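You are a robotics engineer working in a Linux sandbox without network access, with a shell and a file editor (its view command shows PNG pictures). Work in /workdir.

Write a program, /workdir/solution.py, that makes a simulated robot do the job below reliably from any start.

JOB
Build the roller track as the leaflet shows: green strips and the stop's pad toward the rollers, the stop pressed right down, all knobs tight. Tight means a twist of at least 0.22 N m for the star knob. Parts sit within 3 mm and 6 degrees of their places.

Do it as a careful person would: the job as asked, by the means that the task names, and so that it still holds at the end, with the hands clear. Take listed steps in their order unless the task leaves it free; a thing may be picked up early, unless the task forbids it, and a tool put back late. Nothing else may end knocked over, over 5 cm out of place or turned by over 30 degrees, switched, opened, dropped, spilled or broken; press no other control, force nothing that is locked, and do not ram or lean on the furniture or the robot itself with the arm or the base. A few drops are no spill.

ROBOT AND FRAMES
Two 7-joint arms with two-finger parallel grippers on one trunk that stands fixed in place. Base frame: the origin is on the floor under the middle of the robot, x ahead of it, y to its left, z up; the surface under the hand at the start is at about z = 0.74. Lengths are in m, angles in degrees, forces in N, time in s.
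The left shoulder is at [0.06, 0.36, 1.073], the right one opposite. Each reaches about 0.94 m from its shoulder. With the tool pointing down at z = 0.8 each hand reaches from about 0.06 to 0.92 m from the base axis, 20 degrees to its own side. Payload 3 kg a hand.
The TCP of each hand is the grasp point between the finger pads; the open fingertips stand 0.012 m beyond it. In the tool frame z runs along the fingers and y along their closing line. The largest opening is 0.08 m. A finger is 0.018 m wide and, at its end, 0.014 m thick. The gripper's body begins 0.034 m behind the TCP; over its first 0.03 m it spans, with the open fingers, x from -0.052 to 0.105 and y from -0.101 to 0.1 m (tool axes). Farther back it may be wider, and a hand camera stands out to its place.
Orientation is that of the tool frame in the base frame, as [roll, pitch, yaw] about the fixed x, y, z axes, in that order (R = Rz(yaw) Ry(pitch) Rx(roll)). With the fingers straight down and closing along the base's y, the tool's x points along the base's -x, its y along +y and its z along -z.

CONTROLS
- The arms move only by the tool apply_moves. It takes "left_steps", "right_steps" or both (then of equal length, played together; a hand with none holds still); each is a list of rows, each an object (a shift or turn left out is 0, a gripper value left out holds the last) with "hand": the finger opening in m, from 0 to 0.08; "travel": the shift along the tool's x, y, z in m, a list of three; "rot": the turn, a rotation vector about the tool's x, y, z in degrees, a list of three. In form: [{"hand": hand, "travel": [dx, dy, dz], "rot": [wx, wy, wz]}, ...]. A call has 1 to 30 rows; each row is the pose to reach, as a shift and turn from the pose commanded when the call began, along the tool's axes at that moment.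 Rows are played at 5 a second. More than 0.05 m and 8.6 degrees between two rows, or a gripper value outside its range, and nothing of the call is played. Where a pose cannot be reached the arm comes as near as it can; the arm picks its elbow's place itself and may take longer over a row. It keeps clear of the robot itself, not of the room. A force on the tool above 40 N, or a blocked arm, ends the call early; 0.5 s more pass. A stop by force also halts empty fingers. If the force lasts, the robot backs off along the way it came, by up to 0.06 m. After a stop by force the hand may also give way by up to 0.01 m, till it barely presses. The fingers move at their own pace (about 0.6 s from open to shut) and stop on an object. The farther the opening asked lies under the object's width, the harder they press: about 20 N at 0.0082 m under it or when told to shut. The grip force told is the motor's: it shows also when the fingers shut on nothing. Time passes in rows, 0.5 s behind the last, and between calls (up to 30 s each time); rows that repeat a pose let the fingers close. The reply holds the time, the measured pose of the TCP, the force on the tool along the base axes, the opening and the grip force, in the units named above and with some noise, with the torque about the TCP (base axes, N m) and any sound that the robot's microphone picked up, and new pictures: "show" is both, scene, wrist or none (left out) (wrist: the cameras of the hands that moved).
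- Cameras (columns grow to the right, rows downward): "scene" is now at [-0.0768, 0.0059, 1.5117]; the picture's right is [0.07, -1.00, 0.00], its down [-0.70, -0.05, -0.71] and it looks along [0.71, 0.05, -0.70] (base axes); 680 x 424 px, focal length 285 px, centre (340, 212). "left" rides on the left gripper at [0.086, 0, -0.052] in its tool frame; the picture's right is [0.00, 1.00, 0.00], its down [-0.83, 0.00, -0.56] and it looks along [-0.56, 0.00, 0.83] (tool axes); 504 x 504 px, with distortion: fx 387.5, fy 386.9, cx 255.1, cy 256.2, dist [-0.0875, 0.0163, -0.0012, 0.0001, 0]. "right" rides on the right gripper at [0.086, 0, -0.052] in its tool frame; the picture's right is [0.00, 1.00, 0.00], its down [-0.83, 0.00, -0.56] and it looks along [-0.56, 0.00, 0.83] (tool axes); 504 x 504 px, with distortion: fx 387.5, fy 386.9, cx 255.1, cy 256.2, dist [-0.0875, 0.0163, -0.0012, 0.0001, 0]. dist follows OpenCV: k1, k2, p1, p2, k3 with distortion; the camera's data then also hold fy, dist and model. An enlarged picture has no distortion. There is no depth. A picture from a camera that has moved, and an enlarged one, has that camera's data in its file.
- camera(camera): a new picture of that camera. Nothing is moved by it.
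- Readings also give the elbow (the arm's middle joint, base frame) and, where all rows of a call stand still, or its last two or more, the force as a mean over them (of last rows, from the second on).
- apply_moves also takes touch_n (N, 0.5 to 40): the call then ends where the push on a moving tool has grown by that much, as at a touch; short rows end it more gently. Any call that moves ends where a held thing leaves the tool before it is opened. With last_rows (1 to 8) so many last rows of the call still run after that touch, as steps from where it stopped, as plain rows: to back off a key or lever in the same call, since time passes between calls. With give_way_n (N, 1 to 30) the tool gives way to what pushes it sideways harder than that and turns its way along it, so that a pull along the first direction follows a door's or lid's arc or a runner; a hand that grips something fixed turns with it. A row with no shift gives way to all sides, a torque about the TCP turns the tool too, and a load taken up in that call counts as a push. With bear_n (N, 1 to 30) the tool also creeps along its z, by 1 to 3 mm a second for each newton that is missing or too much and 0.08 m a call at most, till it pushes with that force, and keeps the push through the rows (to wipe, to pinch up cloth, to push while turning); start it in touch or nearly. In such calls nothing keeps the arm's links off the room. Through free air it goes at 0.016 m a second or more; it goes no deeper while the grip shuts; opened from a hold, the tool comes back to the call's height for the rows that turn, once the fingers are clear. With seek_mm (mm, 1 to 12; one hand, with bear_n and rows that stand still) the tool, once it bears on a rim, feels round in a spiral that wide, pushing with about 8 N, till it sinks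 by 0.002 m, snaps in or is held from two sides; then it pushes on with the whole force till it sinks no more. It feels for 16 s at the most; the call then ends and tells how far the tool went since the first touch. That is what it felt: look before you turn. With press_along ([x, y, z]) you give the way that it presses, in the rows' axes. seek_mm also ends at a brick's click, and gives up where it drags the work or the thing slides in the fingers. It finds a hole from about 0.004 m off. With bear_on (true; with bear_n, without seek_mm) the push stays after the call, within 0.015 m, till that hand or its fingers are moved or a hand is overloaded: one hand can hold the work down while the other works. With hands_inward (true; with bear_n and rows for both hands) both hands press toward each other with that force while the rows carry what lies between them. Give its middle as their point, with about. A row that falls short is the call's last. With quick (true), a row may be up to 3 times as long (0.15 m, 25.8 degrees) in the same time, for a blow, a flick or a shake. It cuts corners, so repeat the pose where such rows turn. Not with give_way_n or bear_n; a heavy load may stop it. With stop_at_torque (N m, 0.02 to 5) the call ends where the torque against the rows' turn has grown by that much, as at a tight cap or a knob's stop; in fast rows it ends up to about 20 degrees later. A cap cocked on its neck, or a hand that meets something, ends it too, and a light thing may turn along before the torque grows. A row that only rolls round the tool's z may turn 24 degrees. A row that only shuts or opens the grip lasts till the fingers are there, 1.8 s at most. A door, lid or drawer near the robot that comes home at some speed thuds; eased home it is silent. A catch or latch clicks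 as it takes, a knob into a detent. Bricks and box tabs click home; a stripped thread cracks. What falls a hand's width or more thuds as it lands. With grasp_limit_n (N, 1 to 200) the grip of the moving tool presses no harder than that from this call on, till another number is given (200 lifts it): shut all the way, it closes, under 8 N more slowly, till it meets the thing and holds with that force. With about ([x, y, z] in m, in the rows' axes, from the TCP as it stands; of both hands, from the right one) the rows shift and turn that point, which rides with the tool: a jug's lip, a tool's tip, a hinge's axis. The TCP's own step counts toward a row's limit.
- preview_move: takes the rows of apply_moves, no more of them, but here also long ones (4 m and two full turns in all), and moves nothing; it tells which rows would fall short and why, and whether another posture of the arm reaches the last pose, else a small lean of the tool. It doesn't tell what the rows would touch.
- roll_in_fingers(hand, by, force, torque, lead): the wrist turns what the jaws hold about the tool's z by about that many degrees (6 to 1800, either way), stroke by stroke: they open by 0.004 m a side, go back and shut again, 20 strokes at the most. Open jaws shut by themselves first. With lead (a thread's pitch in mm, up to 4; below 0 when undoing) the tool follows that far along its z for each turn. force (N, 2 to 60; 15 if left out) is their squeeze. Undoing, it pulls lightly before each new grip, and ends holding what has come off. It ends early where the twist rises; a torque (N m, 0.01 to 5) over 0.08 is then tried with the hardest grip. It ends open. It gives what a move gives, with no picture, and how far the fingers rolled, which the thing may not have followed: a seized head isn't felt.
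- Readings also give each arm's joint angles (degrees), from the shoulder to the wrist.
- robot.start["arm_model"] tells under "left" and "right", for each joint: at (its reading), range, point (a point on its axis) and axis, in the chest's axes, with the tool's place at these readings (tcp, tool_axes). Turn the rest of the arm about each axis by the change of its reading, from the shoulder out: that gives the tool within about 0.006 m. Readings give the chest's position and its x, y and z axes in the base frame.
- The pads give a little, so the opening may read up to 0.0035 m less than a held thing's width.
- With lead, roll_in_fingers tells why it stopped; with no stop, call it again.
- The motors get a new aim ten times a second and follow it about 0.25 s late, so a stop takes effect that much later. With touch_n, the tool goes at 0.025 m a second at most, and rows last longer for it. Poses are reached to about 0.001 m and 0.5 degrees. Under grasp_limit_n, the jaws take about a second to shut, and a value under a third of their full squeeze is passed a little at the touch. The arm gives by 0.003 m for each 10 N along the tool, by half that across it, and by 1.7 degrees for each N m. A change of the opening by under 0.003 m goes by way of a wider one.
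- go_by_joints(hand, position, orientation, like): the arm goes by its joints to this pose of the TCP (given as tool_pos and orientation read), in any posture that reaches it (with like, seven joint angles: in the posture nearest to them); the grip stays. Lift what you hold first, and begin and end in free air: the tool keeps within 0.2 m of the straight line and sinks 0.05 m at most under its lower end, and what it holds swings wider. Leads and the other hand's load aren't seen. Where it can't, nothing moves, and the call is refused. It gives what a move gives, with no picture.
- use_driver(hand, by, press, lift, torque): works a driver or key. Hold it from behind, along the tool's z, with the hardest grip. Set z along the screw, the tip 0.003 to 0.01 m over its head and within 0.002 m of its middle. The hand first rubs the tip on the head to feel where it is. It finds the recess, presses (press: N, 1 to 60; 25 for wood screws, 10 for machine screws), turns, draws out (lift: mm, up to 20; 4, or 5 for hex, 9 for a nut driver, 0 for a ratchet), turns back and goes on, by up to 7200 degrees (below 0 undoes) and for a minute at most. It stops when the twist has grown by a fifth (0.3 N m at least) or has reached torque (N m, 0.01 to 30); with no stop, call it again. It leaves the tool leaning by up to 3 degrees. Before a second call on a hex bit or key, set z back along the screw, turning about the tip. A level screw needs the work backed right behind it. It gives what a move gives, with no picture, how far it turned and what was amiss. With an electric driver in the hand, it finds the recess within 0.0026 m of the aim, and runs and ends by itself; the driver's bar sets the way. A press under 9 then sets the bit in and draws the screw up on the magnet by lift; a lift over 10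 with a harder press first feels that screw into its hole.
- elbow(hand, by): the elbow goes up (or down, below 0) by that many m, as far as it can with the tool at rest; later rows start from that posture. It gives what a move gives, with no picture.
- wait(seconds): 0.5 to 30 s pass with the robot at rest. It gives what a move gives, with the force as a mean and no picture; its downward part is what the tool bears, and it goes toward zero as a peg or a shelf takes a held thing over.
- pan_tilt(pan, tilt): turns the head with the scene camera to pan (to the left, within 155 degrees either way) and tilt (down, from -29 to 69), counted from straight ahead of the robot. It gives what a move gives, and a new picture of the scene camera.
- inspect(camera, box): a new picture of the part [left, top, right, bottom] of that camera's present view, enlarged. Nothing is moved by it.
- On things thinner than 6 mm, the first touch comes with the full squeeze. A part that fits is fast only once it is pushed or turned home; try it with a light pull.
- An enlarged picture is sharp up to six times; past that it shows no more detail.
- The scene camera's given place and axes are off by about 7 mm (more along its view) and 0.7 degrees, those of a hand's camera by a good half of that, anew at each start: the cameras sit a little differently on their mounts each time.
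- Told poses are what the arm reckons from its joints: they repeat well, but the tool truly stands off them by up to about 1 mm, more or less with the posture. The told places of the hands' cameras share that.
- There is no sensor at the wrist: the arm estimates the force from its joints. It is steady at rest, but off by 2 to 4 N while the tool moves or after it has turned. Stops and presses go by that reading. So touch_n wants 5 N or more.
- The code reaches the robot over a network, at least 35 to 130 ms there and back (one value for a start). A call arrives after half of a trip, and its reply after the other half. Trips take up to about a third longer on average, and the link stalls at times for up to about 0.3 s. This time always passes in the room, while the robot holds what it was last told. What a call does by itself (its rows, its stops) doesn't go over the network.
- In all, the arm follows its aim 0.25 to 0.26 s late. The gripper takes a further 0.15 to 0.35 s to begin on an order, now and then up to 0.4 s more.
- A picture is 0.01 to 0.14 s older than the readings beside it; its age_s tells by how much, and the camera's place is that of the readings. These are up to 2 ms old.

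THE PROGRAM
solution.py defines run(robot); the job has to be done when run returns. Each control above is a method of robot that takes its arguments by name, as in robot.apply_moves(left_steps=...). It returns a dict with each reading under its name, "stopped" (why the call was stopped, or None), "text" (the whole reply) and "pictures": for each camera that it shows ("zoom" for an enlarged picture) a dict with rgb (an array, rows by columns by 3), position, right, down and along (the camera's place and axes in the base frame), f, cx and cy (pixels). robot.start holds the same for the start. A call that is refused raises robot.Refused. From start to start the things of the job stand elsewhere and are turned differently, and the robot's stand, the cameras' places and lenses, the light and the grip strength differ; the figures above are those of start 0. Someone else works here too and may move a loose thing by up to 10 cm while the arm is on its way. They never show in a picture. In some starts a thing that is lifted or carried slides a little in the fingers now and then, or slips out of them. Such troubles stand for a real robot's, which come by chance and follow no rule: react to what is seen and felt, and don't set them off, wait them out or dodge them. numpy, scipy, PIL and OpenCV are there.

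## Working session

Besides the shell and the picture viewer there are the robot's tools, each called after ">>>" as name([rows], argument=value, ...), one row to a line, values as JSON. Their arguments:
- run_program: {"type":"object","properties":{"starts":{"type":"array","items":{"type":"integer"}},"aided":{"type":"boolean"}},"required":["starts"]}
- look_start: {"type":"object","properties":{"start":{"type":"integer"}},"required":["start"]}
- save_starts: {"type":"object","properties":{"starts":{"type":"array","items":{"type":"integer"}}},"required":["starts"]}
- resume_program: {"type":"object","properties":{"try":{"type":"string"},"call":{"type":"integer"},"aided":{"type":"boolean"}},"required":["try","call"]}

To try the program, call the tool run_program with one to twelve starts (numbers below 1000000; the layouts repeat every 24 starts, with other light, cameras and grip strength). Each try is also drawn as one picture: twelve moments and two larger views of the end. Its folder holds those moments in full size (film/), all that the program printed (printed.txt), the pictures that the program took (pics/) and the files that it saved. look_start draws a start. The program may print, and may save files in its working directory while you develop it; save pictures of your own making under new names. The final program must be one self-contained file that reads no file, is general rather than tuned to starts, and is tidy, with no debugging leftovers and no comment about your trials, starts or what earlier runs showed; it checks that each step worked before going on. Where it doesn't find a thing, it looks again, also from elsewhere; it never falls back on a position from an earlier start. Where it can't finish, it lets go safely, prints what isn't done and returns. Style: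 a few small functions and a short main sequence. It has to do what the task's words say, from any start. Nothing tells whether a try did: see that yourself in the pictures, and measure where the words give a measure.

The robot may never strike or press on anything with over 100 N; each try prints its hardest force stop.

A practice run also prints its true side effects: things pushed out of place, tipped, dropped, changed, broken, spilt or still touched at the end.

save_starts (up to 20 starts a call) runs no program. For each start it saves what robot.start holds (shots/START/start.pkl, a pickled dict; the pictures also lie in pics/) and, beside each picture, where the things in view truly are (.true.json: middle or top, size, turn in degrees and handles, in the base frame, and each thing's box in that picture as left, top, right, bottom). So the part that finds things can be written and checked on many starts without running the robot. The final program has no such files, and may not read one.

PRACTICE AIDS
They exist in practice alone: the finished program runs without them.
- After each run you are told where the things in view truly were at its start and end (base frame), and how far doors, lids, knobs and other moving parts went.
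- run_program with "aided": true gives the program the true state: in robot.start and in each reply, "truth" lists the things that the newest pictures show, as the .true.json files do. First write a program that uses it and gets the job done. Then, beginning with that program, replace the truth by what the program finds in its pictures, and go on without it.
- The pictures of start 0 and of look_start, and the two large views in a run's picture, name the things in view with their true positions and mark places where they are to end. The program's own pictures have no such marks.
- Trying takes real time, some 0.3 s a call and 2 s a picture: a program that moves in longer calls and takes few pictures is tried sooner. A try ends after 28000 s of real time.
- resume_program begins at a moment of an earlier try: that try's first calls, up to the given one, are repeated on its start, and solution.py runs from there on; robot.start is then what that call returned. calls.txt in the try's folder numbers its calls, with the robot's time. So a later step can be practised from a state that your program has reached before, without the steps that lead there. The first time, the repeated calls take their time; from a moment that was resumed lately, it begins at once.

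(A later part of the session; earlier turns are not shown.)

>>> resume_program(try="012_start0", call=176, aided=true)

```text
start 0: the program ran to its end; ended at 335 s after 41 calls; force stops 0; side effects: none; picture: runs/017_start0/film.png
truly, at the start (base frame, m): steel roller middle [0.714, 0.352, 0.76], turned -75.0 degrees; steel roller middle [0.743, 0.24, 0.76], turned -75.0 degrees; steel roller middle [0.813, -0.245, 0.76], turned -86.0 degrees; steel roller middle [0.817, -0.303, 0.76], turned -86.0 degrees; brake roller middle [0.729, 0.296, 0.76], turned -75.0 degrees; steel roller middle [0.82, -0.361, 0.76], turned -86.0 degrees; guide rail middle [0.554, 0.192, 0.75], turned -85.0 degrees; guide rail middle [0.606, -0.182, 0.75], turned -92.0 degrees; star knob middle [0.702, -0.508, 0.751], turned -118.0 degrees; star knob middle [0.66, -0.434, 0.751], turned -118.0 degrees; star knob middle [0.783, -0.434, 0.751], turned -103.0 degrees; star knob middle [0.901, -0.448, 0.751], turned -125.0 degrees; end stop middle [0.723, 0.467, 0.766], turned -83.0 degrees; roller cradle middle [0.729, 0.296, 0.749], turned -75.0 degrees; roller cradle middle [0.817, -0.303, 0.749], turned -86.0 degrees
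truly, at the end (base frame, m): steel roller middle [0.827, 0.152, 0.78], turned -90.0 degrees; steel roller middle [0.828, 0.096, 0.78], turned -90.0 degrees; steel roller middle [0.826, 0.04, 0.78], turned -90.0 degrees; steel roller middle [0.827, -0.016, 0.78], turned -90.0 degrees; brake roller middle [0.829, -0.072, 0.78], turned -90.0 degrees; steel roller middle [0.827, -0.128, 0.78], turned -90.0 degrees; guide rail middle [0.903, 0.012, 0.8], turned 90.0 degrees; guide rail middle [0.75, 0.012, 0.8], turned -90.0 degrees; star knob middle [0.702, -0.508, 0.751], turned -118.0 degrees; star knob middle [0.66, -0.434, 0.751], turned -118.0 degrees; star knob middle [0.783, -0.434, 0.751], turned -103.0 degrees; star knob middle [0.901, -0.448, 0.751], turned -125.0 degrees; end stop middle [0.826, -0.174, 0.803], turned -90.0 degrees; roller cradle middle [0.729, 0.295, 0.749], turned -75.0 degrees; roller cradle middle [0.817, -0.302, 0.749], turned -86.0 degrees
```

```bash
cd /workdir && dev/lg 017 'NR>2 && !/^(in hand|frame)/'
```

```text
 #3 l 278.3 [795.1 66.6 860.4] yaw -96.3 lean 0.3 F [ 2. 1.9 -1.2] w 27.4 20.0 q [ 28 63 -12 51 11 67 102] 
 #4 l 279.7 [795.3 65. 818.9] yaw -95.4 lean 0.2 F [ 1.9 2.8 -1.3] w 27.4 20.1 q [ 27 67 -11 49 12 64 102] 
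 #5 l 281.3 [795.7 64.9 810.6] yaw -95.3 lean 0.2 F [-2.2 -0.9 2.8] w 27.4 19.5 q [ 27 68 -11 49 12 64 103] 
 #6 l 283.1 [797.9 65.7 811.1] yaw -95.1 lean 0.5 F [ 7.4 -2.6 -1.7] w 40.3 0.1 q [ 27 69 -11 48 12 64 103] 
 #7 l 284.3 [795.7 65.3 867.4] yaw -95.4 lean 0.2 F [ 0.3 -2.3 1. ] w 42.3 0.0 q [ 28 63 -12 50 11 67 103] 
 #8 l 285.3 [796.1 64.6 950.6] yaw -95.3 lean 0.1 F [-0.3 -0.2 -1. ] w 42.3 0.1 q [ 27 59 -12 46 11 76 103] 
 #9 l 290.8 [ 620.7 400.1 1000. ] yaw 90.0 lean 0.2 F [-2.3 -2.3 -1.7] w 42.3 0.1 q [ 17 7 -21 121 3 52 -96] 
 #10 l 293.9 [804. 227. 956.] yaw -5.9 lean 31.9 F [-2.6 -1.6 -3.1] w 42.3 0.1 q [ -11 35 23 99 9 21 -193] 
 #11 r 296.2 [772.3 -91.5 954.9] yaw -6.2 lean 31.8 F [ 0. -1.5 -1.2] w 45.4 0.0 q [ 9 34 12 100 -9 15 -152] 
 #12 l 297.4 [801. 196.7 894.9] yaw -5.8 lean 32.0 F [-2.8 -0.6 -3.4] w 80.1 0.0 q [ -7 42 22 98 7 14 -190] 
 #12 r 297.4 [775.5 -61. 895.3] yaw -6.3 lean 31.8 F [ 0.3 -1.3 -0.7] w 80.1 0.1 q [ 14 42 8 96 -12 11 -148] 
see RAIL [797. 63.3 794.9] [ 0.09 -0.02 84.66] delta [-2. 0.5 0.2] [-0. -0.09 0.6 ] 0.89
see RAIL [799.7 65.1 794.5] [ 0.22 -0.03 84.35] delta [-2.5 0.3 0.2] [-0.03 -0.03 0.65] 0.93
 #15 l 298.8 [798.6 191.6 856.7] yaw -5.5 lean 31.8 F [-2.1 -1.5 -2.4] w 80.1 0.0 q [ -6 46 21 98 6 11 -190] 
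 #15 r 298.8 [777. -62.4 854.2] yaw -5.8 lean 31.7 F [ 1.1 -1.4 -0.9] w 80.1 0.1 q [ 14 47 8 94 -13 8 -148] 
 #16 l 300.6 [797.9 193.1 825.9] yaw -5.4 lean 31.8 F [-0.9 0.6 0.4] w 80.1 0.1 q [ -6 50 21 96 5 8 -190] 
 #16 r 300.6 [776.5 -62.3 825.8] yaw -5.8 lean 32.3 F [ 0.4 -1.2 0.8] w 80.1 0.0 q [ 15 51 7 93 -14 5 -147] 
 #17 l 303.7 [798.9 185.3 825.1] yaw -4.8 lean 31.6 F [ 1.2 17.3 -1.1] w 80.1 0.0 q [ -3 50 19 96 4 8 -187] 
 #17 r 303.7 [779.8 -53.9 824.8] yaw -6.2 lean 31.3 F [ -2.2 -17.6 1. ] w 80.1 0.3 q [ 17 52 6 90 -14 7 -145] 
 #18 l 306.1 [799.1 185. 858.9] yaw -4.9 lean 31.6 F [ 1.5 16. -0.5] w 80.1 0.3 q [ -4 46 19 98 4 10 -186] 
 #18 r 306.1 [779.6 -54.3 857. ] yaw -6.2 lean 31.4 F [ -1.5 -15.4 -1.4] w 80.1 0.3 q [ 17 48 6 92 -11 9 -147] 
see RAIL [798.2 63.2 828.9] [ 0.78 0.4 84.9 ] delta [ 0. -1.2 0. ] [ 0.73 -0.14 0.24] 0.77
see RAIL [800.9 65.3 827.6] [ 0.44 -0.12 84.55] delta [ 0.3 -1.2 -0.9] [ 0.09 -0.2 0.19] 0.8
 #21 l 312.5 [894.5 131.4 858.6] yaw 0.3 lean 31.3 F [-2.2 18.9 0.2] w 80.1 0.1 q [ 8 64 10 60 0 26 -173] 
 #21 r 312.5 [ 899.9 -108. 857.4] yaw -0.8 lean 31.2 F [ -1. -17.3 -1. ] w 80.1 0.3 q [ 7 70 18 52 -11 30 -166] 
ERR [-0.27 -0.73 -4. ] [-2.46 -0.56 -2.46]
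 #24 l 314.6 [894.2 131. 854.7] yaw 0.2 lean 31.3 F [ 0.2 18.5 -0.9] w 80.1 0.3 q [ 9 65 10 60 0 26 -173] 
 #24 r 314.6 [ 897.6 -108.7 854.5] yaw -0.9 lean 31.3 F [ 0.2 -17.1 -0.9] w 80.1 0.1 q [ 6 69 18 54 -11 29 -166] 
ERR [ 0.49 -0.08 -1.78] [-0.23 0.07 -1.57]
 #27 l 316.5 [894.7 131. 852.1] yaw 0.2 lean 31.3 F [-0.4 18.3 -0.3] w 80.1 0.3 q [ 8 65 10 59 0 26 -173] 
 #27 r 316.5 [ 897.1 -108.6 853.6] yaw -0.9 lean 31.3 F [ -0.1 -17.5 -0.8] w 80.1 0.6 q [ 6 69 18 54 -11 29 -166] 
ERR [-0.03 -0.18 -0.33] [ 0.02 -0.08 -1.05]
 #30 l 318.4 [894.5 130.7 851.8] yaw 0.2 lean 31.3 F [-0.2 19.1 -0.3] w 80.1 0.0 q [ 9 65 10 59 0 26 -173] 
 #30 r 318.4 [ 897.6 -108.8 851.9] yaw -0.9 lean 31.3 F [ -0.2 -17.7 -1.3] w 80.1 0.1 q [ 6 69 18 54 -11 29 -166] 
NOW [array([111.88, 0.17, 32.03]), array([-112.18, -0.49, 31.34])]
 #31 l 320.8 [895.1 130.6 836.6] yaw 0.2 lean 31.3 F [-0.6 17.9 -0.7] w 80.1 0.0 q [ 9 67 10 58 0 25 -173] 
 #31 r 320.8 [ 897.4 -108.8 836.7] yaw -0.9 lean 31.3 F [ 0.5 -18.4 0.3] w 80.1 0.4 q [ 7 71 18 52 -11 28 -166] 
NOW [array([111.79, -0.5 , 16.85]), array([-112.21, -0.33, 16.14])]
 #32 l 323.2 [894.4 130.7 820.8] yaw 0.3 lean 31.3 F [ 0.2 19.9 0. ] w 80.1 0.0 q [ 9 69 10 57 0 24 -173] 
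 #32 r 323.2 [ 897.5 -108.5 822.8] yaw -0.7 lean 31.1 F [ 1.1 -19.7 2.9] w 80.1 0.1 q [ 7 73 17 50 -11 28 -167] 
NOW [array([111.91, 0.22, 1.03]), array([-112.08, -0.46, 2.19])]
 #36 l 326.1 [892.8 133.7 820.6] yaw -0.1 lean 31.8 F [ 1.5 -1.4 -0.6] w 80.1 0.0 q [ 7 69 12 58 0 24 -175] 
 #36 r 326.1 [ 896.6 -110.2 823.8] yaw 0.0 lean 32.1 F [3. 3. 1.1] w 79.2 0.0 q [ 6 72 19 52 -11 26 -169] 
 #37 l 327.9 [872.4 134.1 870.4] yaw -0.1 lean 31.8 F [ 0.4 1.3 -0.5] w 80.1 0.1 q [ 7 58 12 71 2 22 -175] 
 #37 r 327.9 [ 875.8 -113.4 871. ] yaw -0.6 lean 32.0 F [-0.4 0.4 -1.4] w 80.1 0.0 q [ 3 61 19 67 -12 23 -166] 
 #38 l 328.9 [872.3 134.3 950.5] yaw -0.1 lean 31.7 F [ 1. -0.4 0.6] w 80.1 0.0 q [ 6 50 12 73 1 28 -173] 
 #39 l 331.5 [ 620.1 400.4 1000.3] yaw 90.1 lean 0.1 F [ 1.4 -1.2 0.5] w 80.1 0.1 q [ 18 7 -23 121 4 52 -97] 
 #40 r 332.5 [ 876.1 -113.2 949.8] yaw -0.6 lean 31.9 F [-0.2 0.2 -1.2] w 80.1 0.0 q [ 3 53 19 69 -9 29 -166] 
 #41 r 335.0 [ 620. -400.4 1000.3] yaw -90.2 lean 0.2 F [-0.5 -1. -1.6] w 80.1 0.1 q [ 20 7 -25 121 4 52 -97] 
```

```bash
cd /workdir && ls && cat src/a_geom.py src/b_shapes.py
```

```text
dev
pics
runs
shots
solution.py
src
start0
tmp
"""Build the roller track: six rollers, the end stop, two guide rails and four star knobs.

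Parts are found by fitting models of their edges to the pictures of the hand cameras.
Poses are 4 x 4 matrices; lengths are in mm, angles in degrees.
"""
import cv2
import numpy as np
from numpy.linalg import inv, norm
from scipy.spatial import ConvexHull
from scipy.spatial.transform import Rotation

TABLE = 740


class Trouble(Exception):
    """A step did not work."""


# ---------------------------------------------------------------- poses

def pose(shift=(0, 0, 0), turn=(0, 0, 0)):
    """Pose from a position and a rotation vector."""
    T = np.eye(4)
    T[:3, :3], T[:3, 3] = Rotation.from_rotvec(turn, degrees=True).as_matrix(), shift
    return T


def at(x=0, y=0, z=0, yaw=0):
    return pose((x, y, z), (0, 0, yaw))


def spot(T):
    return T[:3, 3].copy()


def turn_of(T):
    return Rotation.from_matrix(T[:3, :3]).as_rotvec(degrees=True)


def yaw_of(T):
    return np.degrees(np.arctan2(T[1, 0], T[0, 0]))


def wrap(angle, period=360):
    return (angle + period / 2) % period - period / 2


def apply(T, points):
    return np.asarray(points) @ T[:3, :3].T + T[:3, 3]


def unit(v):
    return v / np.maximum(norm(v, axis=-1, keepdims=True), 1e-12)


def grip(point=(0, 0, 0), yaw=0, lean=0):
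    """Tool pose: the camera on the side that yaw names, the fingers leaning out that way."""
    return at(*point, yaw) @ pose(turn=(0, -lean, 0)) @ pose(turn=(180, 0, 0))


# ---------------------------------------------------------------- models of the parts

def circle(radius, x=0, y=0, corners=24):
    angle = np.linspace(0, 2 * np.pi, corners, endpoint=False)
    return np.c_[x + radius * np.cos(angle), y + radius * np.sin(angle)]


def oblong(x0, x1, y0, y1):
    return [(x0, y0), (x1, y0), (x1, y1), (x0, y1)]


def solid(*levels, axis=2):
    """Corners of a solid whose outlines, given with their heights, are stacked along an axis."""
    return np.array([np.roll(np.c_[outline, np.full(len(outline), height)], axis + 1, axis=1)
                     for outline, height in levels], float)


def prism(outline, low, high, axis=2):
    return solid((outline, low), (outline, high), axis=axis)


class Shape:
    """A few solids, with points every step along their edges."""

    def __init__(self, step, *solids):
        self.hulls = [np.unique(ConvexHull(s.reshape(-1, 3)).equations.round(5), axis=0) for s in solids]
        edges = []
        for number, s in enumerate(solids):
            beside = np.roll(s, -1, 1)
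            walls = unit(np.cross(beside[1:] - s[:-1], s[1:] - beside[:-1]))
            lid = np.broadcast_to(unit(np.cross(s[0], beside[0]).sum(0)), s[:1].shape)
            faces = np.concatenate([-lid, walls, lid])
            for group in (s, beside, faces[:-1], faces[1:]), (s[:-1], s[1:], walls, np.roll(walls, 1, 1)):
                for a, b, face, other in np.stack(group, 2).reshape(-1, 4, 3):
                    for point in np.linspace(a, b, int(norm(b - a) / step) + 3)[1:-1]:
                        edges.append((point, unit(b - a), face, other, number))
        points, _, face, other, _ = edges = [np.array(column) for column in zip(*edges)]
        seam = sum(self.holds(points + a * face + b * other) for a in (-0.2, 0.2) for b in (-0.2, 0.2)) == 2
        self.points, self.along, self.face, self.other, self.owner = [column[~seam] for column in edges]

    def holds(self, points):
        return np.any([(points @ hull[:, :3].T + hull[:, 3] < 0).all(1) for hull in self.hulls], 0)

    def hides(self, eye, points, owner=-1):
        """Which points lie behind one of the solids, their own apart."""
        hidden = np.zeros(len(points), bool)
        for number, hull in enumerate(self.hulls):
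            out, rate = points @ hull[:, :3].T + hull[:, 3] + 0.2, (eye - points) @ hull[:, :3].T + 1e-9
            enters, leaves = np.where(rate < 0, -out / rate, 0).max(1), np.where(rate > 0, -out / rate, 1).min(1)
            hidden |= (enters.clip(0) < leaves) & (owner != number)
        return hidden

    def edges(self, eye):
        """Points and directions of the outline and the sharp edges that show from eye."""
        sight = unit(eye - self.points)
        front, also = (self.face * sight).sum(1) > 0, (self.other * sight).sum(1) > 0
        sharp = (self.face * self.other).sum(1) < 0.85
        shown = np.flatnonzero(((front != also) | front & sharp) & (abs((sight * self.along).sum(1)) < 0.95))
        shown = shown[~self.hides(eye, self.points[shown], self.owner[shown])]
        return self.points[shown], self.along[shown]


def frame_shape():
    solids = [prism(oblong(-66, 66, -205.5, -176), 10, 36)] + [prism(oblong(-108, 108, y, y + 36), 0, 8) for y in (-201, 126)]
    for x in -90, 66:
        solids.append(prism(oblong(x, x + 24, -205.5, 168), 8, 36))
        for y in range(-168, 169, 56):
            tooth = np.array([(-23.4, 36), (23.4, 36), (23.4, 46.4), (21.2, 50), (-21.2, 50), (-23.4, 46.4)]) + (y, 0)
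            tooth[:, 0] = np.where(tooth[:, 0] < -168, -205.5, np.minimum(tooth[:, 0], 168))
            solids.append(prism(tooth, x, x + 24, axis=0))
    for x, y, top in [(x, y, 80) for x in (-79, 79) for y in (-112, 112)] + [(-35, -190, 52), (35, -190, 52)]:
        solids.append(solid(*[(circle(radius, x, y, 12), z) for radius, z in ((3.8, 36), (3.8, top - 2), (3, top))]))
    return Shape(6, *solids)


def star(radius):
    return circle(radius + 1.3 * np.cos(np.arange(72) * np.pi / 6), corners=72)


FRAME = frame_shape()
FINGER = Shape(99, solid((oblong(-13, 13, -1, 32), -40), (oblong(-10.5, 10.5, -1.5, 17), 13)))
ROLLER = Shape(4, prism(circle(14.5, corners=36), -60, 60, 0), prism(circle(12.4), -64, 64, 0), prism(circle(3.5, corners=16), -77.7, 77.7, 0))
STOP = Shape(3, prism(oblong(-55, 55, -12, 12), 0, 52), prism(oblong(-44, 44, 12, 20), 28, 48),
             *[prism(circle(4.3, x, 0, 16), 51.9, 52) for x in (-35, 35)])
RAIL = Shape(4, prism(oblong(-156, 156, -11, 11), 0, 20), prism([(152, 11), (147, 17), (-147, 17), (-152, 11)], 6, 19.7),
             *[prism(circle(4.4, x, 0, 16), 19.9, 20) for x in (-112, 112)])
KNOB = Shape(99, solid((star(13.9), 8), (star(15.7), 10), (star(15.7), 20), (star(13.9), 22)),
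             prism(circle(9), 0, 8), prism(circle(5.3), 21.9, 22))
```

```bash
cd /workdir && cat src/c_vision.py src/d_hand.py src/z_debug.py
```

```text
# ---------------------------------------------------------------- vision

def sample(image, pixels):
    pixels = pixels.astype(np.float32)
    return cv2.remap(image, pixels[..., 0], pixels[..., 1], cv2.INTER_LINEAR, borderMode=cv2.BORDER_REPLICATE)


class View:
    """A picture without distortion, its camera's pose, and the (shape, pose) pairs that cover parts of it."""

    def __init__(self, picture, mount, cover):
        self.lens = np.array([[picture["f"], 0, picture["cx"]], [0, picture.get("fy", picture["f"]), picture["cy"]], [0, 0, 1]])
        axes = np.c_[picture["right"], picture["down"], picture["along"]]
        self.pose = pose(1000 * np.array(picture["position"]), turn_of(axes)) @ mount
        image = cv2.undistort(np.float32(picture["rgb"]), self.lens, np.float64(picture.get("dist", np.zeros(5))))
        self.image, self.cover = cv2.GaussianBlur(image, (0, 0), 0.6), cover

    def project(self, points):
        rays = apply(inv(self.pose), points) @ self.lens.T
        return rays[..., :2] / np.maximum(rays[..., 2:], 1)

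    def shows(self, points):
        pixels = self.project(points)
        shown = ((pixels > 5) & (pixels < np.array(self.image.shape[1::-1]) - 6)).all(1)
        for shape, T in self.cover:
            shown &= ~shape.hides(spot(inv(T) @ self.pose), apply(inv(T), points))
        return shown

    def outline(self, shape, T):
        """The edge points of a shape at T that face the camera, with their normals in the picture."""
        points, along = shape.edges(spot(inv(T) @ self.pose))
        tangent = unit(self.project(apply(T, points + along)) - self.project(apply(T, points)))
        return points, tangent[:, ::-1] * (1, -1)

    def match(self, shape, T, reach):
        """Pair edge points with picture edges up to reach pixels off; also the share that lie on one."""
        points, normals = self.outline(shape, T)
        shown = self.shows(apply(T, points))
        points, normals = points[shown], normals[shown]
        if len(points) < 12:
            return points[:0], normals[:0], normals[:0], 0
        pixels, steps = self.project(apply(T, points)), np.arange(-reach - 1, reach + 1.1, 0.5)
        line = pixels[:, None] + normals[:, None] * steps[:, None]
        profile = sum(sample(self.image, line + side * normals[:, None, ::-1] * (1, -1)) for side in (-1, 0, 1)) / 3
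        slope = norm(profile[:, 2:] - profile[:, :-2], axis=-1)
        before, here, after = slope[:, :-2], slope[:, 1:-1], slope[:, 2:]
        peaks = here * ((here > before) & (here >= after) & (here > 8)) * np.exp(-(steps[2:-2] / reach) ** 2)
        rows = np.flatnonzero(peaks.any(1))
        best = rows, peaks[rows].argmax(1)
        off = steps[best[1] + 2] + (before - after)[best] / (before - 2 * here + after)[best] / 4
        return points[rows], pixels[rows] + normals[rows] * off[:, None], normals[rows], np.sum(abs(off) < 1.2) / len(points)


def adjust(model, spread, reach):
    """Find the small numbers x for which model(x), a list of (view, shape, pose), fits the pictures."""
    spread = np.array(spread, float)
    x = np.zeros(len(spread))
    for reach in np.geomspace(reach, 2, 7):
        matches = [view.match(shape, T, reach) for view, shape, T in model(x * spread)]

        def misses(x):
            return np.concatenate([((view.project(apply(T, points)) - pixels) * normals).sum(1)
                                   for (view, _, T), (points, pixels, normals, _) in zip(model(x * spread), matches)])

        miss, step = misses(x), 0 * x
        slopes = np.array([(misses(x + d) - miss) / 0.01 for d in 0.01 * np.eye(len(x))])
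        for _ in range(8):
            weighted = 0.2 * slopes / (1 + ((miss + step @ slopes) * 4 / reach) ** 2)
            step = -np.linalg.solve(weighted @ slopes.T + np.eye(len(x)), weighted @ miss + x)
        x = x + step
    return x * spread, np.mean([match[3] for match in matches])


def fit(views, shape, T, spread, reach=8):
    """Refine a pose; spread tells how far it may be off along and about its own axes."""
    x, quality = adjust(lambda x: [(view, shape, T @ pose(x[:3], x[3:])) for view in views], spread, reach)
    return T @ pose(x[:3], x[3:]), quality


def edge_maps(view, width):
    """For eight directions, how clear an edge lies within width pixels of each pixel."""
    dx, dy = [cv2.Sobel(view.image, -1, *order) / 8 for order in ((1, 0), (0, 1))]
    strength, maps = norm(np.hypot(dx, dy), axis=2) + 1e-3, []
    for angle in np.arange(8) * np.pi / 8:
        across = norm(dx * np.cos(angle) + dy * np.sin(angle), axis=2)
        clear = np.float32((across / strength) ** 8 * across ** 2 / (across ** 2 + 12 ** 2))
        maps.append(cv2.blur(cv2.dilate(clear, np.ones((width, width))), (3, 3)))
    return np.pad(maps, ((0, 0), (1, 1), (1, 1)), constant_values=0.2)


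def search(view, shape, T, span, yaws, step, count):
    """The count most likely poses of a shape that is shifted from T by up to span and turned by one of yaws."""
    line = np.arange(-span, span + 1, step)
    shifts = np.stack(np.meshgrid(line, line, 0), -1).reshape(-1, 3)
    maps = edge_maps(view, int(step * view.lens[0, 0] / norm(spot(T) - spot(view.pose)) / 2) * 2 + 1)
    camera, found = view.lens @ inv(view.pose)[:3], []
    for yaw in yaws:
        turned = T @ at(yaw=yaw)
        points, normals = view.outline(shape, turned)
        some = np.linspace(0, len(points) - 1, 120).astype(int)
        direction = np.round(np.arctan2(*normals[some].T[::-1]) * 8 / np.pi).astype(int) % 8
        u, v, depth = np.float32(camera[:, :3] @ shifts.T)[..., None] + np.float32(apply(camera @ turned, points[some]).T)[:, None]
        rows, columns = [(c / depth + 1.5).astype(int).clip(0, size - 1) for c, size in zip((v, u), maps.shape[1:])]
        score = maps[direction, rows, columns].mean(1).reshape(len(line), -1)
        for peak in np.flatnonzero((score == cv2.dilate(score, np.ones((5, 5)))) & (score > 0.25)):
            found.append((score.flat[peak], yaw, shifts[peak]))
    best = []
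    for _, yaw, shift in sorted(found, key=lambda f: -f[0])[:40 * count]:
        if all(norm(shift - other) > 2 * step or abs(wrap(yaw - turn)) > 90 for turn, other in best):
            best.append((yaw, shift))
    return [pose(shift) @ T @ at(yaw=yaw) for yaw, shift in best[:count]]


# ---------------------------------------------------------------- motion

def play(plan, step=45, turn=8, hold=0, width=None, **options):
    """Move the hands of plan, {hand: poses}, together along straight lines; tell why they stopped early."""
    paths = {hand: [hand.pose] for hand in plan}
    for goals in zip(*plan.values()):
        legs = [(path, path[-1], spot(goal) - spot(path[-1]), turn_of(goal @ inv(path[-1])))
                for path, goal in zip(paths.values(), goals)]
        count = int(max(max(norm(shift) / step, norm(angle) / turn) for _, _, shift, angle in legs)) + 1
        for path, start, shift, angle in legs:
            path += [pose(spot(start) + shift * share, angle * share) @ pose(turn=turn_of(start))
                     for share in np.arange(1, count + 1) / count]
    jaws = {} if width is None else {"hand": width / 1000}
    for first in range(0, len(path) - 1 + hold, 30):
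        for hand, path in paths.items():
            start, *rows = (path + path[-1:] * hold)[first:first + 31]
            options[hand.side + "_steps"] = [dict(jaws, travel=(spot(T) / 1000).tolist(), rot=turn_of(T).tolist())
                                             for T in inv(start) @ rows]
        reply = hand.robot.apply_moves(**options)
        for hand in plan:
            hand.note(reply)
        if any("out of reach" in key for key in reply):
            raise Trouble("a pose is out of reach")
        if reply["stopped"]:
            return reply["stopped"]


class Hand:
    def __init__(self, robot, side):
        self.robot, self.side, self.sign = robot, side, 1 if side == "left" else -1
        self.mount = np.eye(4)
        self.frame = None
        self.note(robot.wait(seconds=0.5))

    def note(self, reply):
        def read(name):
            return np.array(reply[f"{self.side}_{name}"])

        self.pose = pose(1000 * read("tool_pos"), Rotation.from_euler("xyz", read("orientation"), degrees=True).as_rotvec(degrees=True))
        self.width, self.force, self.torque, self.joints = 1000 * read("width"), read("wrist_force"), read("ft_torque"), read("joint angles")

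    def move(self, *goals, **options):
        return play({self: goals or [self.pose]}, **options)

    def shift(self, x=0, y=0, z=0, **options):
        return self.move(at(x, y, z) @ self.pose, **options)

    def jaws(self, width):
        self.move(width=width, hold=1)

    def swing(self, goal):
        """Go by the joints to a pose high above the table, with the elbow up and the wrist straight."""
        if spot(self.pose)[2] < TABLE + 190:
            self.shift(z=TABLE + 200 - spot(self.pose)[2])
        like = [10, 40, 5, 100, 0, 30, wrap(self.sign * yaw_of(goal) - 115) - 50]
        self.note(self.robot.go_by_joints(hand=self.side, position=(spot(goal) / 1000).tolist(), like=like,
                                          orientation=Rotation.from_matrix(goal[:3, :3]).as_euler("xyz", degrees=True).tolist()))

    def rest(self):
        self.swing(grip((620, 400 * self.sign, 1000), 90 * self.sign))

    def reaches(self, goal):
        T = inv(self.pose) @ goal
        rows = [dict(travel=(spot(T) / 1000).tolist(), rot=turn_of(T).tolist())]
        return "every row is in reach" in self.robot.preview_move(**{self.side + "_steps": rows})["text"]

    def look(self, cover=()):
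        fingers = [(FINGER, self.pose @ at(yaw=yaw) @ at(y=self.width / 2)) for yaw in (0, 180)]
        return View(self.robot.camera(camera=self.side)["pictures"][self.side], self.mount, fingers + list(cover))


def aim(point, distance, yaw=0, lean=34):
    """Tool pose from which the hand's camera looks at a point."""
    return grip(point, yaw, lean) @ at(0.56 * distance - 86, 0, 52 - 0.83 * distance)




# ================= DEBUG (development only)
import pickle, os, time, traceback
np.set_printoptions(precision=2, suppress=True, linewidth=220)
def log(*a):
    with open('log.txt', 'a') as f: print(*a, file=f)
def ps(T): return f'{spot(T).round(1)} {turn_of(T).round(2)}'
_note = Hand.note
CALL = [0]
def note(s, r):
    _note(s, r); s.r = r
    extra = {k: v for k, v in r.items() if not k.startswith(('left_', 'right_', 'chest', 'head', 'time', 'text', 'pictures', 'truth', 'stopped', 'arm_model')) and 'joints allow' not in k}
    z = s.pose[:3, 2]
    log(f"  #{CALL[0]}", s.side[0], r['time'], spot(s.pose).round(1), f'yaw {yaw_of(s.pose):.1f} lean {np.degrees(np.arccos(min(1, -z[2]))):.1f}', 'F', s.force, 'M', s.torque, 'w', round(float(s.width), 1), r[s.side + '_grip_force'], 'q', s.joints.round().astype(int), r['stopped'] or '', extra or '')
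Hand.note = note
_look = Hand.look
def look(s, *a, **k):
    v = _look(s, *a, **k); v.name = f'{CALL[0]:03d}_{s.side}'; return v
Hand.look = look
NPIC = [0]
def overlay(v, items, scale=2):
    im = cv2.resize(v.image[:, :, ::-1].clip(0, 255).astype(np.uint8), None, fx=scale, fy=scale, interpolation=cv2.INTER_CUBIC)
    for (sh, T), col in zip(items, [(0, 0, 255), (255, 80, 0), (0, 200, 0), (255, 0, 255)] * 9):
        P = apply(T, v.outline(sh, T)[0]); P = P[v.shows(P)]
        for u in v.project(P): cv2.circle(im, tuple(np.round(((u + .5) * scale - .5) * 16).astype(int).tolist()), 16, col, -1, cv2.LINE_AA, 4)
    return im
def shape_name(sh): return next((k for k, v in globals().items() if v is sh), '?')
def dump(v, *items):
    NPIC[0] += 1
    cv2.imwrite(f'o_{getattr(v, "name", "x")}_{NPIC[0]}.jpg', overlay(v, items))
class Counting:
    def __init__(s, r): s._r = r
    def __getattr__(s, k):
        a = getattr(s._r, k)
        if k in ('start', 'Refused'): return a
        def f(**kw):
            CALL[0] += 1
            return a(**kw)
        return f
if 'run' in globals():
    _run = run
    def run(robot):
        try: _run(Counting(robot))
        except Exception:
            log(traceback.format_exc()); print(traceback.format_exc()[-600:])
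```

```bash
cd /workdir && cat dev/build.sh dev/h0.py dev/m1.py dev/m2.py dev/m3.py dev/m7.py dev/lg dev/L.py
```

```text
#!/bin/bash
# usage: build.sh [extra files...]  -> solution.py with debug hooks
cd /workdir; cat src/[a-y]_*.py "$@" src/z_debug.py > solution.py; python3 -c "import ast;ast.parse(open('solution.py').read())"; wc -l solution.py
ON_TABLE=(6,6,1,.3,.3,4)
def calibrate(h):
    s=h.sign; vs=[]
    for p,d,yaw,lean in (((800,s*20,785),300,165*s,0),((800,s*50,785),260,90*s,0),((810,s*60,785),260,20*s,20),((850,s*80,785),220,-20*s,45)):
        h.move(aim(p,d,yaw,lean),hold=1); vs.append(h.look())
    F=max((fit(vs[:1],FRAME,T,(8,8,6,1,1,2)) for T in search(vs[0],FRAME,at(800,0,740),120,range(-10,11,2),4,4)),key=lambda a:a[1])[0]
    x,q=adjust(lambda x:[(v,FRAME,v.pose@inv(v.pose@pose(x[6:9],x[9:]))@F@pose(x[:3],x[3:6])) for v in vs],(8,8,6,1,1,2,5,5,5,1,1,1),16)
    h.frame,h.mount=F@pose(x[:3],x[3:6]),pose(x[6:9],x[9:])
    log('CAL',h.side,ps(h.frame),ps(h.mount),q)
    home(h)
def home(h):
    if h.pose[2,3]<940: h.shift(z=950-h.pose[2,3])
    h.rest()
CAL=[[[[0.999999, -0.001117, 0.000828, 825.709487], [0.001116, 0.999999, 0.000272, 10.290952], [-0.000829, -0.000271, 1.0, 740.239719], [0.0, 0.0, 0.0, 1.0]], [[0.99997, -6.4e-05, -0.0078, -0.536245], [9.6e-05, 0.999991, 0.004128, -1.562627], [0.0078, -0.004129, 0.999961, 1.339152], [0.0, 0.0, 0.0, 1.0]]], [[[0.999983, 0.005249, 0.002644, 827.797837], [-0.005242, 0.999983, -0.002496, 12.517592], [-0.002657, 0.002482, 0.999993, 739.654581], [0.0, 0.0, 0.0, 1.0]], [[0.999992, -0.003642, -0.001718, -2.772667], [0.003649, 0.999985, 0.003977, 4.091065], [0.001704, -0.003984, 0.999991, -1.120783], [0.0, 0.0, 0.0, 1.0]]]]
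def setup(robot):
    L,R=Hand(robot,'left'),Hand(robot,'right')
    for h,c in zip((L,R),CAL): h.frame,h.mount=map(np.array,c)
    return L,R
def rollers(h): return [(ROLLER,h.frame@at(0,y,40)) for y in range(-140,141,56)]
def see(h,sh,T,spread=ON_TABLE,cover=(),reach=10):
    v=h.look(cover); T1,q=fit([v],sh,T,spread,reach); dump(v,(sh,T1)); log('see',shape_name(sh),ps(T1),'delta',ps(inv(T)@T1),round(q,2)); return T1
def both(h,sh,T,spread,cover=()):
    v=h.look(); T1,q=fit([v],sh,T,spread,12); log('in hand',ps(inv(T)@T1),round(q,2)); dump(v,(sh,T1))
    v.cover+=list(cover)+[(sh,T1)]; F,q=fit([v],FRAME,h.frame,(1.5,1.5,1.5,.1,.1,.1),8); log('frame',ps(inv(h.frame)@F),round(q,2),'part in frame',ps(inv(F)@T1)); dump(v,(FRAME,F))
    return T1,F
ON_TABLE=(6,6,1,.3,.3,4)
def calibrate(h):
    s=h.sign; vs=[]
    for p,d,yaw,lean in (((800,s*20,785),300,165*s,0),((800,s*50,785),260,90*s,0),((810,s*60,785),260,20*s,20),((850,s*80,785),220,-20*s,45)):
        h.move(aim(p,d,yaw,lean),hold=1); vs.append(h.look())
    F=max((fit(vs[:1],FRAME,T,(8,8,6,1,1,2)) for T in search(vs[0],FRAME,at(800,0,740),120,range(-10,11,2),4,4)),key=lambda a:a[1])[0]
    x,q=adjust(lambda x:[(v,FRAME,v.pose@inv(v.pose@pose(x[6:9],x[9:]))@F@pose(x[:3],x[3:6])) for v in vs],(8,8,6,1,1,2,5,5,5,1,1,1),16)
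    h.frame,h.mount=F@pose(x[:3],x[3:6]),pose(x[6:9],x[9:])
    log('CAL',h.side,ps(h.frame),ps(h.mount),q)
    home(h)
def home(h): h.move(grip((720,h.sign*330,960),0,30))
def truths(robot,name):
    t=robot.start['truth']; t=t['things'] if isinstance(t,dict) else t
    return [at(1000*o['centre'][0],1000*o['centre'][1],TABLE,o['yaw']+90) for o in t if o['name']==name]
def roller(h,T,Y,off,placed):
    h.move(aim(spot(T),230,yaw_of(T),30),width=80,hold=1)
    v=h.look(); T,q=fit([v],ROLLER,T,ON_TABLE); dump(v,(ROLLER,T)); log('roller',ps(T),q)
    G=grip(apply(T,(off,0,2)),yaw_of(T),30)
    h.move(at(z=45)@G,width=44); h.move(G,step=10,touch_n=10); h.jaws(0)
    held=inv(h.pose)@T
    v=h.look(); T1,q=fit([v],ROLLER,T,(3,2,2,.01,1,1),12); dump(v,(ROLLER,T1)); log('gripped',ps(inv(T)@T1),q)
    h.shift(z=100,step=25)
    S=h.frame@at(0,Y,40)
    h.move(at(z=80)@S@inv(held),step=30); h.move(at(z=30)@S@inv(held),step=15,hold=1)
    v=h.look(); T1,q=fit([v],ROLLER,h.pose@held,(3,2,2,.01,3,1),12); log('in hand',ps(inv(h.pose@held)@T1),q)
    v.cover+=placed+[(ROLLER,T1)]; F,q=fit([v],FRAME,h.frame,(1.5,1.5,1.5,.1,.1,.1),8); log('frame',ps(inv(h.frame)@F),q); v.cover.pop(); dump(v,(ROLLER,T1),(FRAME,F))
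    d=apply(F,(0,Y,40))-spot(T1); log('d',d,ps(inv(F)@T1))
    h.shift(d[0],d[1],-4,step=5); h.shift(z=d[2]+4-3,step=4,touch_n=7)
    log('down',ps(inv(F)@h.pose@held))
    h.jaws(38); h.shift(z=90,step=25); placed.append((ROLLER,S))
def run(robot):
    L,R=Hand(robot,'left'),Hand(robot,'right')
    st=sorted(truths(robot,'steel roller'),key=lambda T:-T[1,3]); red=truths(robot,'brake roller')
    play({L:[grip((560,400,1100),180)],R:[grip((560,-400,1100),180)]})
    calibrate(R); calibrate(L)
    pickle.dump([(h.frame,h.mount) for h in (L,R)],open('cal.pkl','wb'))
    placed=[]; up=at(z=19.5)
    roller(L,up@st[0],140,0,placed); roller(L,up@st[1],84,0,placed); home(L)
    roller(R,up@st[2],28,0,placed); roller(R,up@st[3],-28,0,placed); home(R)
    roller(L,up@red[0],-84,-22,placed); home(L)
    roller(R,up@st[4],-140,0,placed); home(R)
def run(robot):
    L,R=setup(robot)
    home(L); home(R)
    h=L; T=at(723,462,740,7)
    h.move(aim(apply(T,(0,0,40)),200,187,10),width=80,hold=1); T=see(h,STOP,T)
    G=grip(apply(T,(0,4,42)),yaw_of(T)+180,-10)
    h.move(at(z=45)@G,width=55); h.move(G,step=10,touch_n=10); h.jaws(0); held=inv(h.pose)@T
    h.shift(z=110,step=25); S=h.frame@at(-79,0,50,-90)
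    h.move(at(z=60)@S@inv(held),step=30); h.move(at(z=10)@S@inv(held),step=15,hold=1)
    T,F=both(h,STOP,h.pose@held,(3,2,2,1,3,1),rollers(h))
    h.shift(z=-14,step=4,touch_n=7); h.jaws(55); h.shift(z=60); home(h)
    h=R; T=h.frame@at(-79,0,50,-90)
    h.move(aim(apply(T,(0,0,40)),180,-90,10),width=80,hold=1); T=see(h,STOP,T)
    G=grip(apply(T,(0,4,42)),yaw_of(T),0)
    h.move(at(z=45)@G,width=55); h.move(G,step=10,touch_n=10); h.jaws(0); held=inv(h.pose)@T
    h.shift(z=50,step=25); S=h.frame@at(0,-190,36)
    h.move(at(z=60)@S@inv(held),step=30); h.move(at(z=22)@S@inv(held),step=10,hold=1)
    T,F=both(h,STOP,h.pose@held,(3,2,2,1,3,1),rollers(h)); held=inv(h.pose)@T
    S=F@at(0,-190,36)
    for z in (20,18):
        h.move(at(z=z)@S@inv(held),hold=1); log('now',ps(inv(F)@h.pose@held))
    h.shift(z=-20,step=2,touch_n=7); log('now',ps(inv(F)@h.pose@held))
    both(h,STOP,h.pose@held,(3,2,2,1,3,1),rollers(h))
    for f in (10,20,30):
        h.move(hold=10,bear_n=f); log('now',ps(inv(F)@h.pose@held))
        both(h,STOP,h.pose@held,(3,2,2,1,3,1),rollers(h))
def pick(h,sh,T,yaw,lean,point,width):
    h.move(aim(apply(T,point),330,yaw_of(T)+yaw,25),width=80,hold=1); T=see(h,sh,T)
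    G=grip(apply(T,point),yaw_of(T)+yaw,lean)
    h.move(at(z=45)@G,width=width); h.move(G,step=10,touch_n=10); h.jaws(0); return inv(h.pose)@T
def run(robot):
    L,R=setup(robot)
    R.jaws(55); R.shift(z=70); home(R)
    h=R; held=pick(h,RAIL,at(603,-182,740,-92),0,0,(0,3,16),55)
    h.shift(z=110,step=25); S=h.frame@at(-79,0,50,-90)
    h.move(at(z=60)@S@inv(held),step=30); h.move(at(z=36)@S@inv(held),step=10,hold=1)
    L.move(aim(apply(L.frame,(-79,150,85)),220,90,0),width=80,hold=1)
    rel=inv(h.frame)@h.pose@held
    both(L,RAIL,L.frame@rel,(3,2,2,1,1,1),rollers(L))
    T,F=both(h,RAIL,h.pose@held,(.1,2,.5,.1,.3,1),rollers(h))
    S=F@at(-79,0,50,-90)
    for z in (34,32):
        h.move(at(z=z)@S@inv(held),hold=1); log('now',ps(inv(S)@h.pose@held))
    h.shift(z=-34,step=2,touch_n=8); log('now',ps(inv(S)@h.pose@held))
    h.move(hold=10,bear_n=10); log('now',ps(inv(S)@h.pose@held))
    both(L,RAIL,L.frame@inv(F)@h.pose@held,(3,2,2,1,1,1),rollers(L))
    h.jaws(45); h.shift(z=70); home(R); home(L)
    h=L; held=pick(h,RAIL,at(551,191,740,-85),180,0,(0,3,16),55)
    h.shift(z=110,step=25); S=at(630,12,739.5,75)
    h.move(grip((630,60,865),180),at(z=110)@S@inv(held),step=30); h.move(at(z=10)@S@inv(held),step=20); h.shift(z=-14,step=4,touch_n=7); h.jaws(50); h.shift(z=60)
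    h.move(aim(spot(S),330,180,25),width=80,hold=1); T=see(h,RAIL,S); log('REL',ps(inv(h.frame)@T)); home(L)
def end_grip(h,out):
    s=h.sign
    return grip((s*(156+out),0,11),-90,28)@pose(turn=(-16*s,0,0))@at(0,40*s,-12)
def run(robot):
    L,R=setup(robot); H=(L,R); h=L
    held=inv(h.pose)@at(-.6,.3,110)@at(550.4,189.8,739.8,-85.4)
    rel=at(-28,55,54.5,84); S=L.frame@rel
    h.move(grip((690,100,865),180),at(z=50)@S@inv(held),step=30); h.move(at(z=8)@S@inv(held),step=15); h.shift(z=-12,step=3,touch_n=7); h.jaws(42); h.shift(z=60); home(L)
    for h in H: h.swing(h.frame@at(z=130)@rel@end_grip(h,40))
    play({h:[h.frame@at(z=70)@rel@end_grip(h,10)] for h in H},width=80,hold=1)
    T={h:see(h,RAIL,h.frame@rel,(3,3,1,.3,.3,.5)) for h in H}
    play({h:[at(z=30)@T[h]@end_grip(h,8)] for h in H})
    play({h:[T[h]@end_grip(h,8)] for h in H},step=10,touch_n=10)
    play({h:[T[h]@end_grip(h,-10)] for h in H},step=2,hold=2)
    play({h:[at(z=34)@h.pose] for h in H},step=4)
    held={h:inv(h.pose)@see(h,RAIL,at(z=34)@T[h],(3,3,3,3,1,1)) for h in H}
    S=at(79,0,50,90)
    D=at(*spot(L.frame@at(z=38)@S),yaw_of(L.frame@S)-yaw_of(T[L]))@at(*-spot(at(z=34)@T[L]))
    play({h:[D@h.pose] for h in H},step=5,turn=2)
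    for z in (35,33,32):
        e={}
        for h in H:
            T1,F=both(h,RAIL,h.pose@held[h],(3,3,3,3,.3,.5),rollers(h)); held[h]=inv(h.pose)@T1; h.F=F
            e[h]=apply(F@S,(112*h.sign,0,z))-apply(T1,(112*h.sign,0,0))
        log('ERR',e[L],e[R]); y=(e[L][1]+e[R][1])/2
        play({h:[at(e[h][0],y,e[h][2])@h.pose] for h in H},step=2,hold=1)
    def now(): log('NOW',[apply(inv(h.F@S)@h.pose@held[h],(112*h.sign,0,0)) for h in H])
    now()
    play({h:[at(z=-16)@h.pose] for h in H},step=2,touch_n=7); now()
    play({h:[at(z=-16)@h.pose] for h in H},step=2,touch_n=7); now()
    for h in H: both(h,RAIL,h.pose@held[h],(3,3,3,3,.3,.5),rollers(h))
    robot.inspect(camera='scene',box=[280,120,440,220])
    play({h:[at(y=15*h.sign)@h.pose] for h in H},step=3)
    play({h:[at(-20,0,50)@h.pose] for h in H},step=10)
    for h in H: home(h)
#!/bin/bash
# compact log view: lg RUN [awk cond]
cat /workdir/runs/$1*/log.txt | awk "${2:-1}" | sed -E 's/ M \[[^]]*\]//; s/ +/ /g; s/the force on the tool changed by as much as was asked.*got/TOUCH/' | cut -c1-${3:-170}
import glob,json,sys,time
sys.path.insert(0,'/workdir/tmp')
from mont import mont
for _f in sorted(glob.glob('/workdir/src/[a-y]_*.py'))+['/workdir/src/z_debug.py']: exec(compile(open(_f).read(),_f,'exec'))
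log=print
def load(f):
    f=f.replace('.png','')
    d=json.load(open(f+'.json')); d['rgb']=cv2.imread(f+'.png')[:,:,::-1].copy(); return d
CAM=pose((86,0,-52),turn_of(np.c_[(0,1,0),(-.8269,0,-.5623),(-.5623,0,.8269)]))
def view(f,mount=np.eye(4),w=80,cover=()):
    v=View(load(f),np.eye(4),[]); v.tool=v.pose@inv(CAM); v.pose=v.pose@mount
    v.cover=[(FINGER,v.tool@at(yaw=y)@at(y=w/2)) for y in (0,180)]+list(cover); v.name=f
    return v
```

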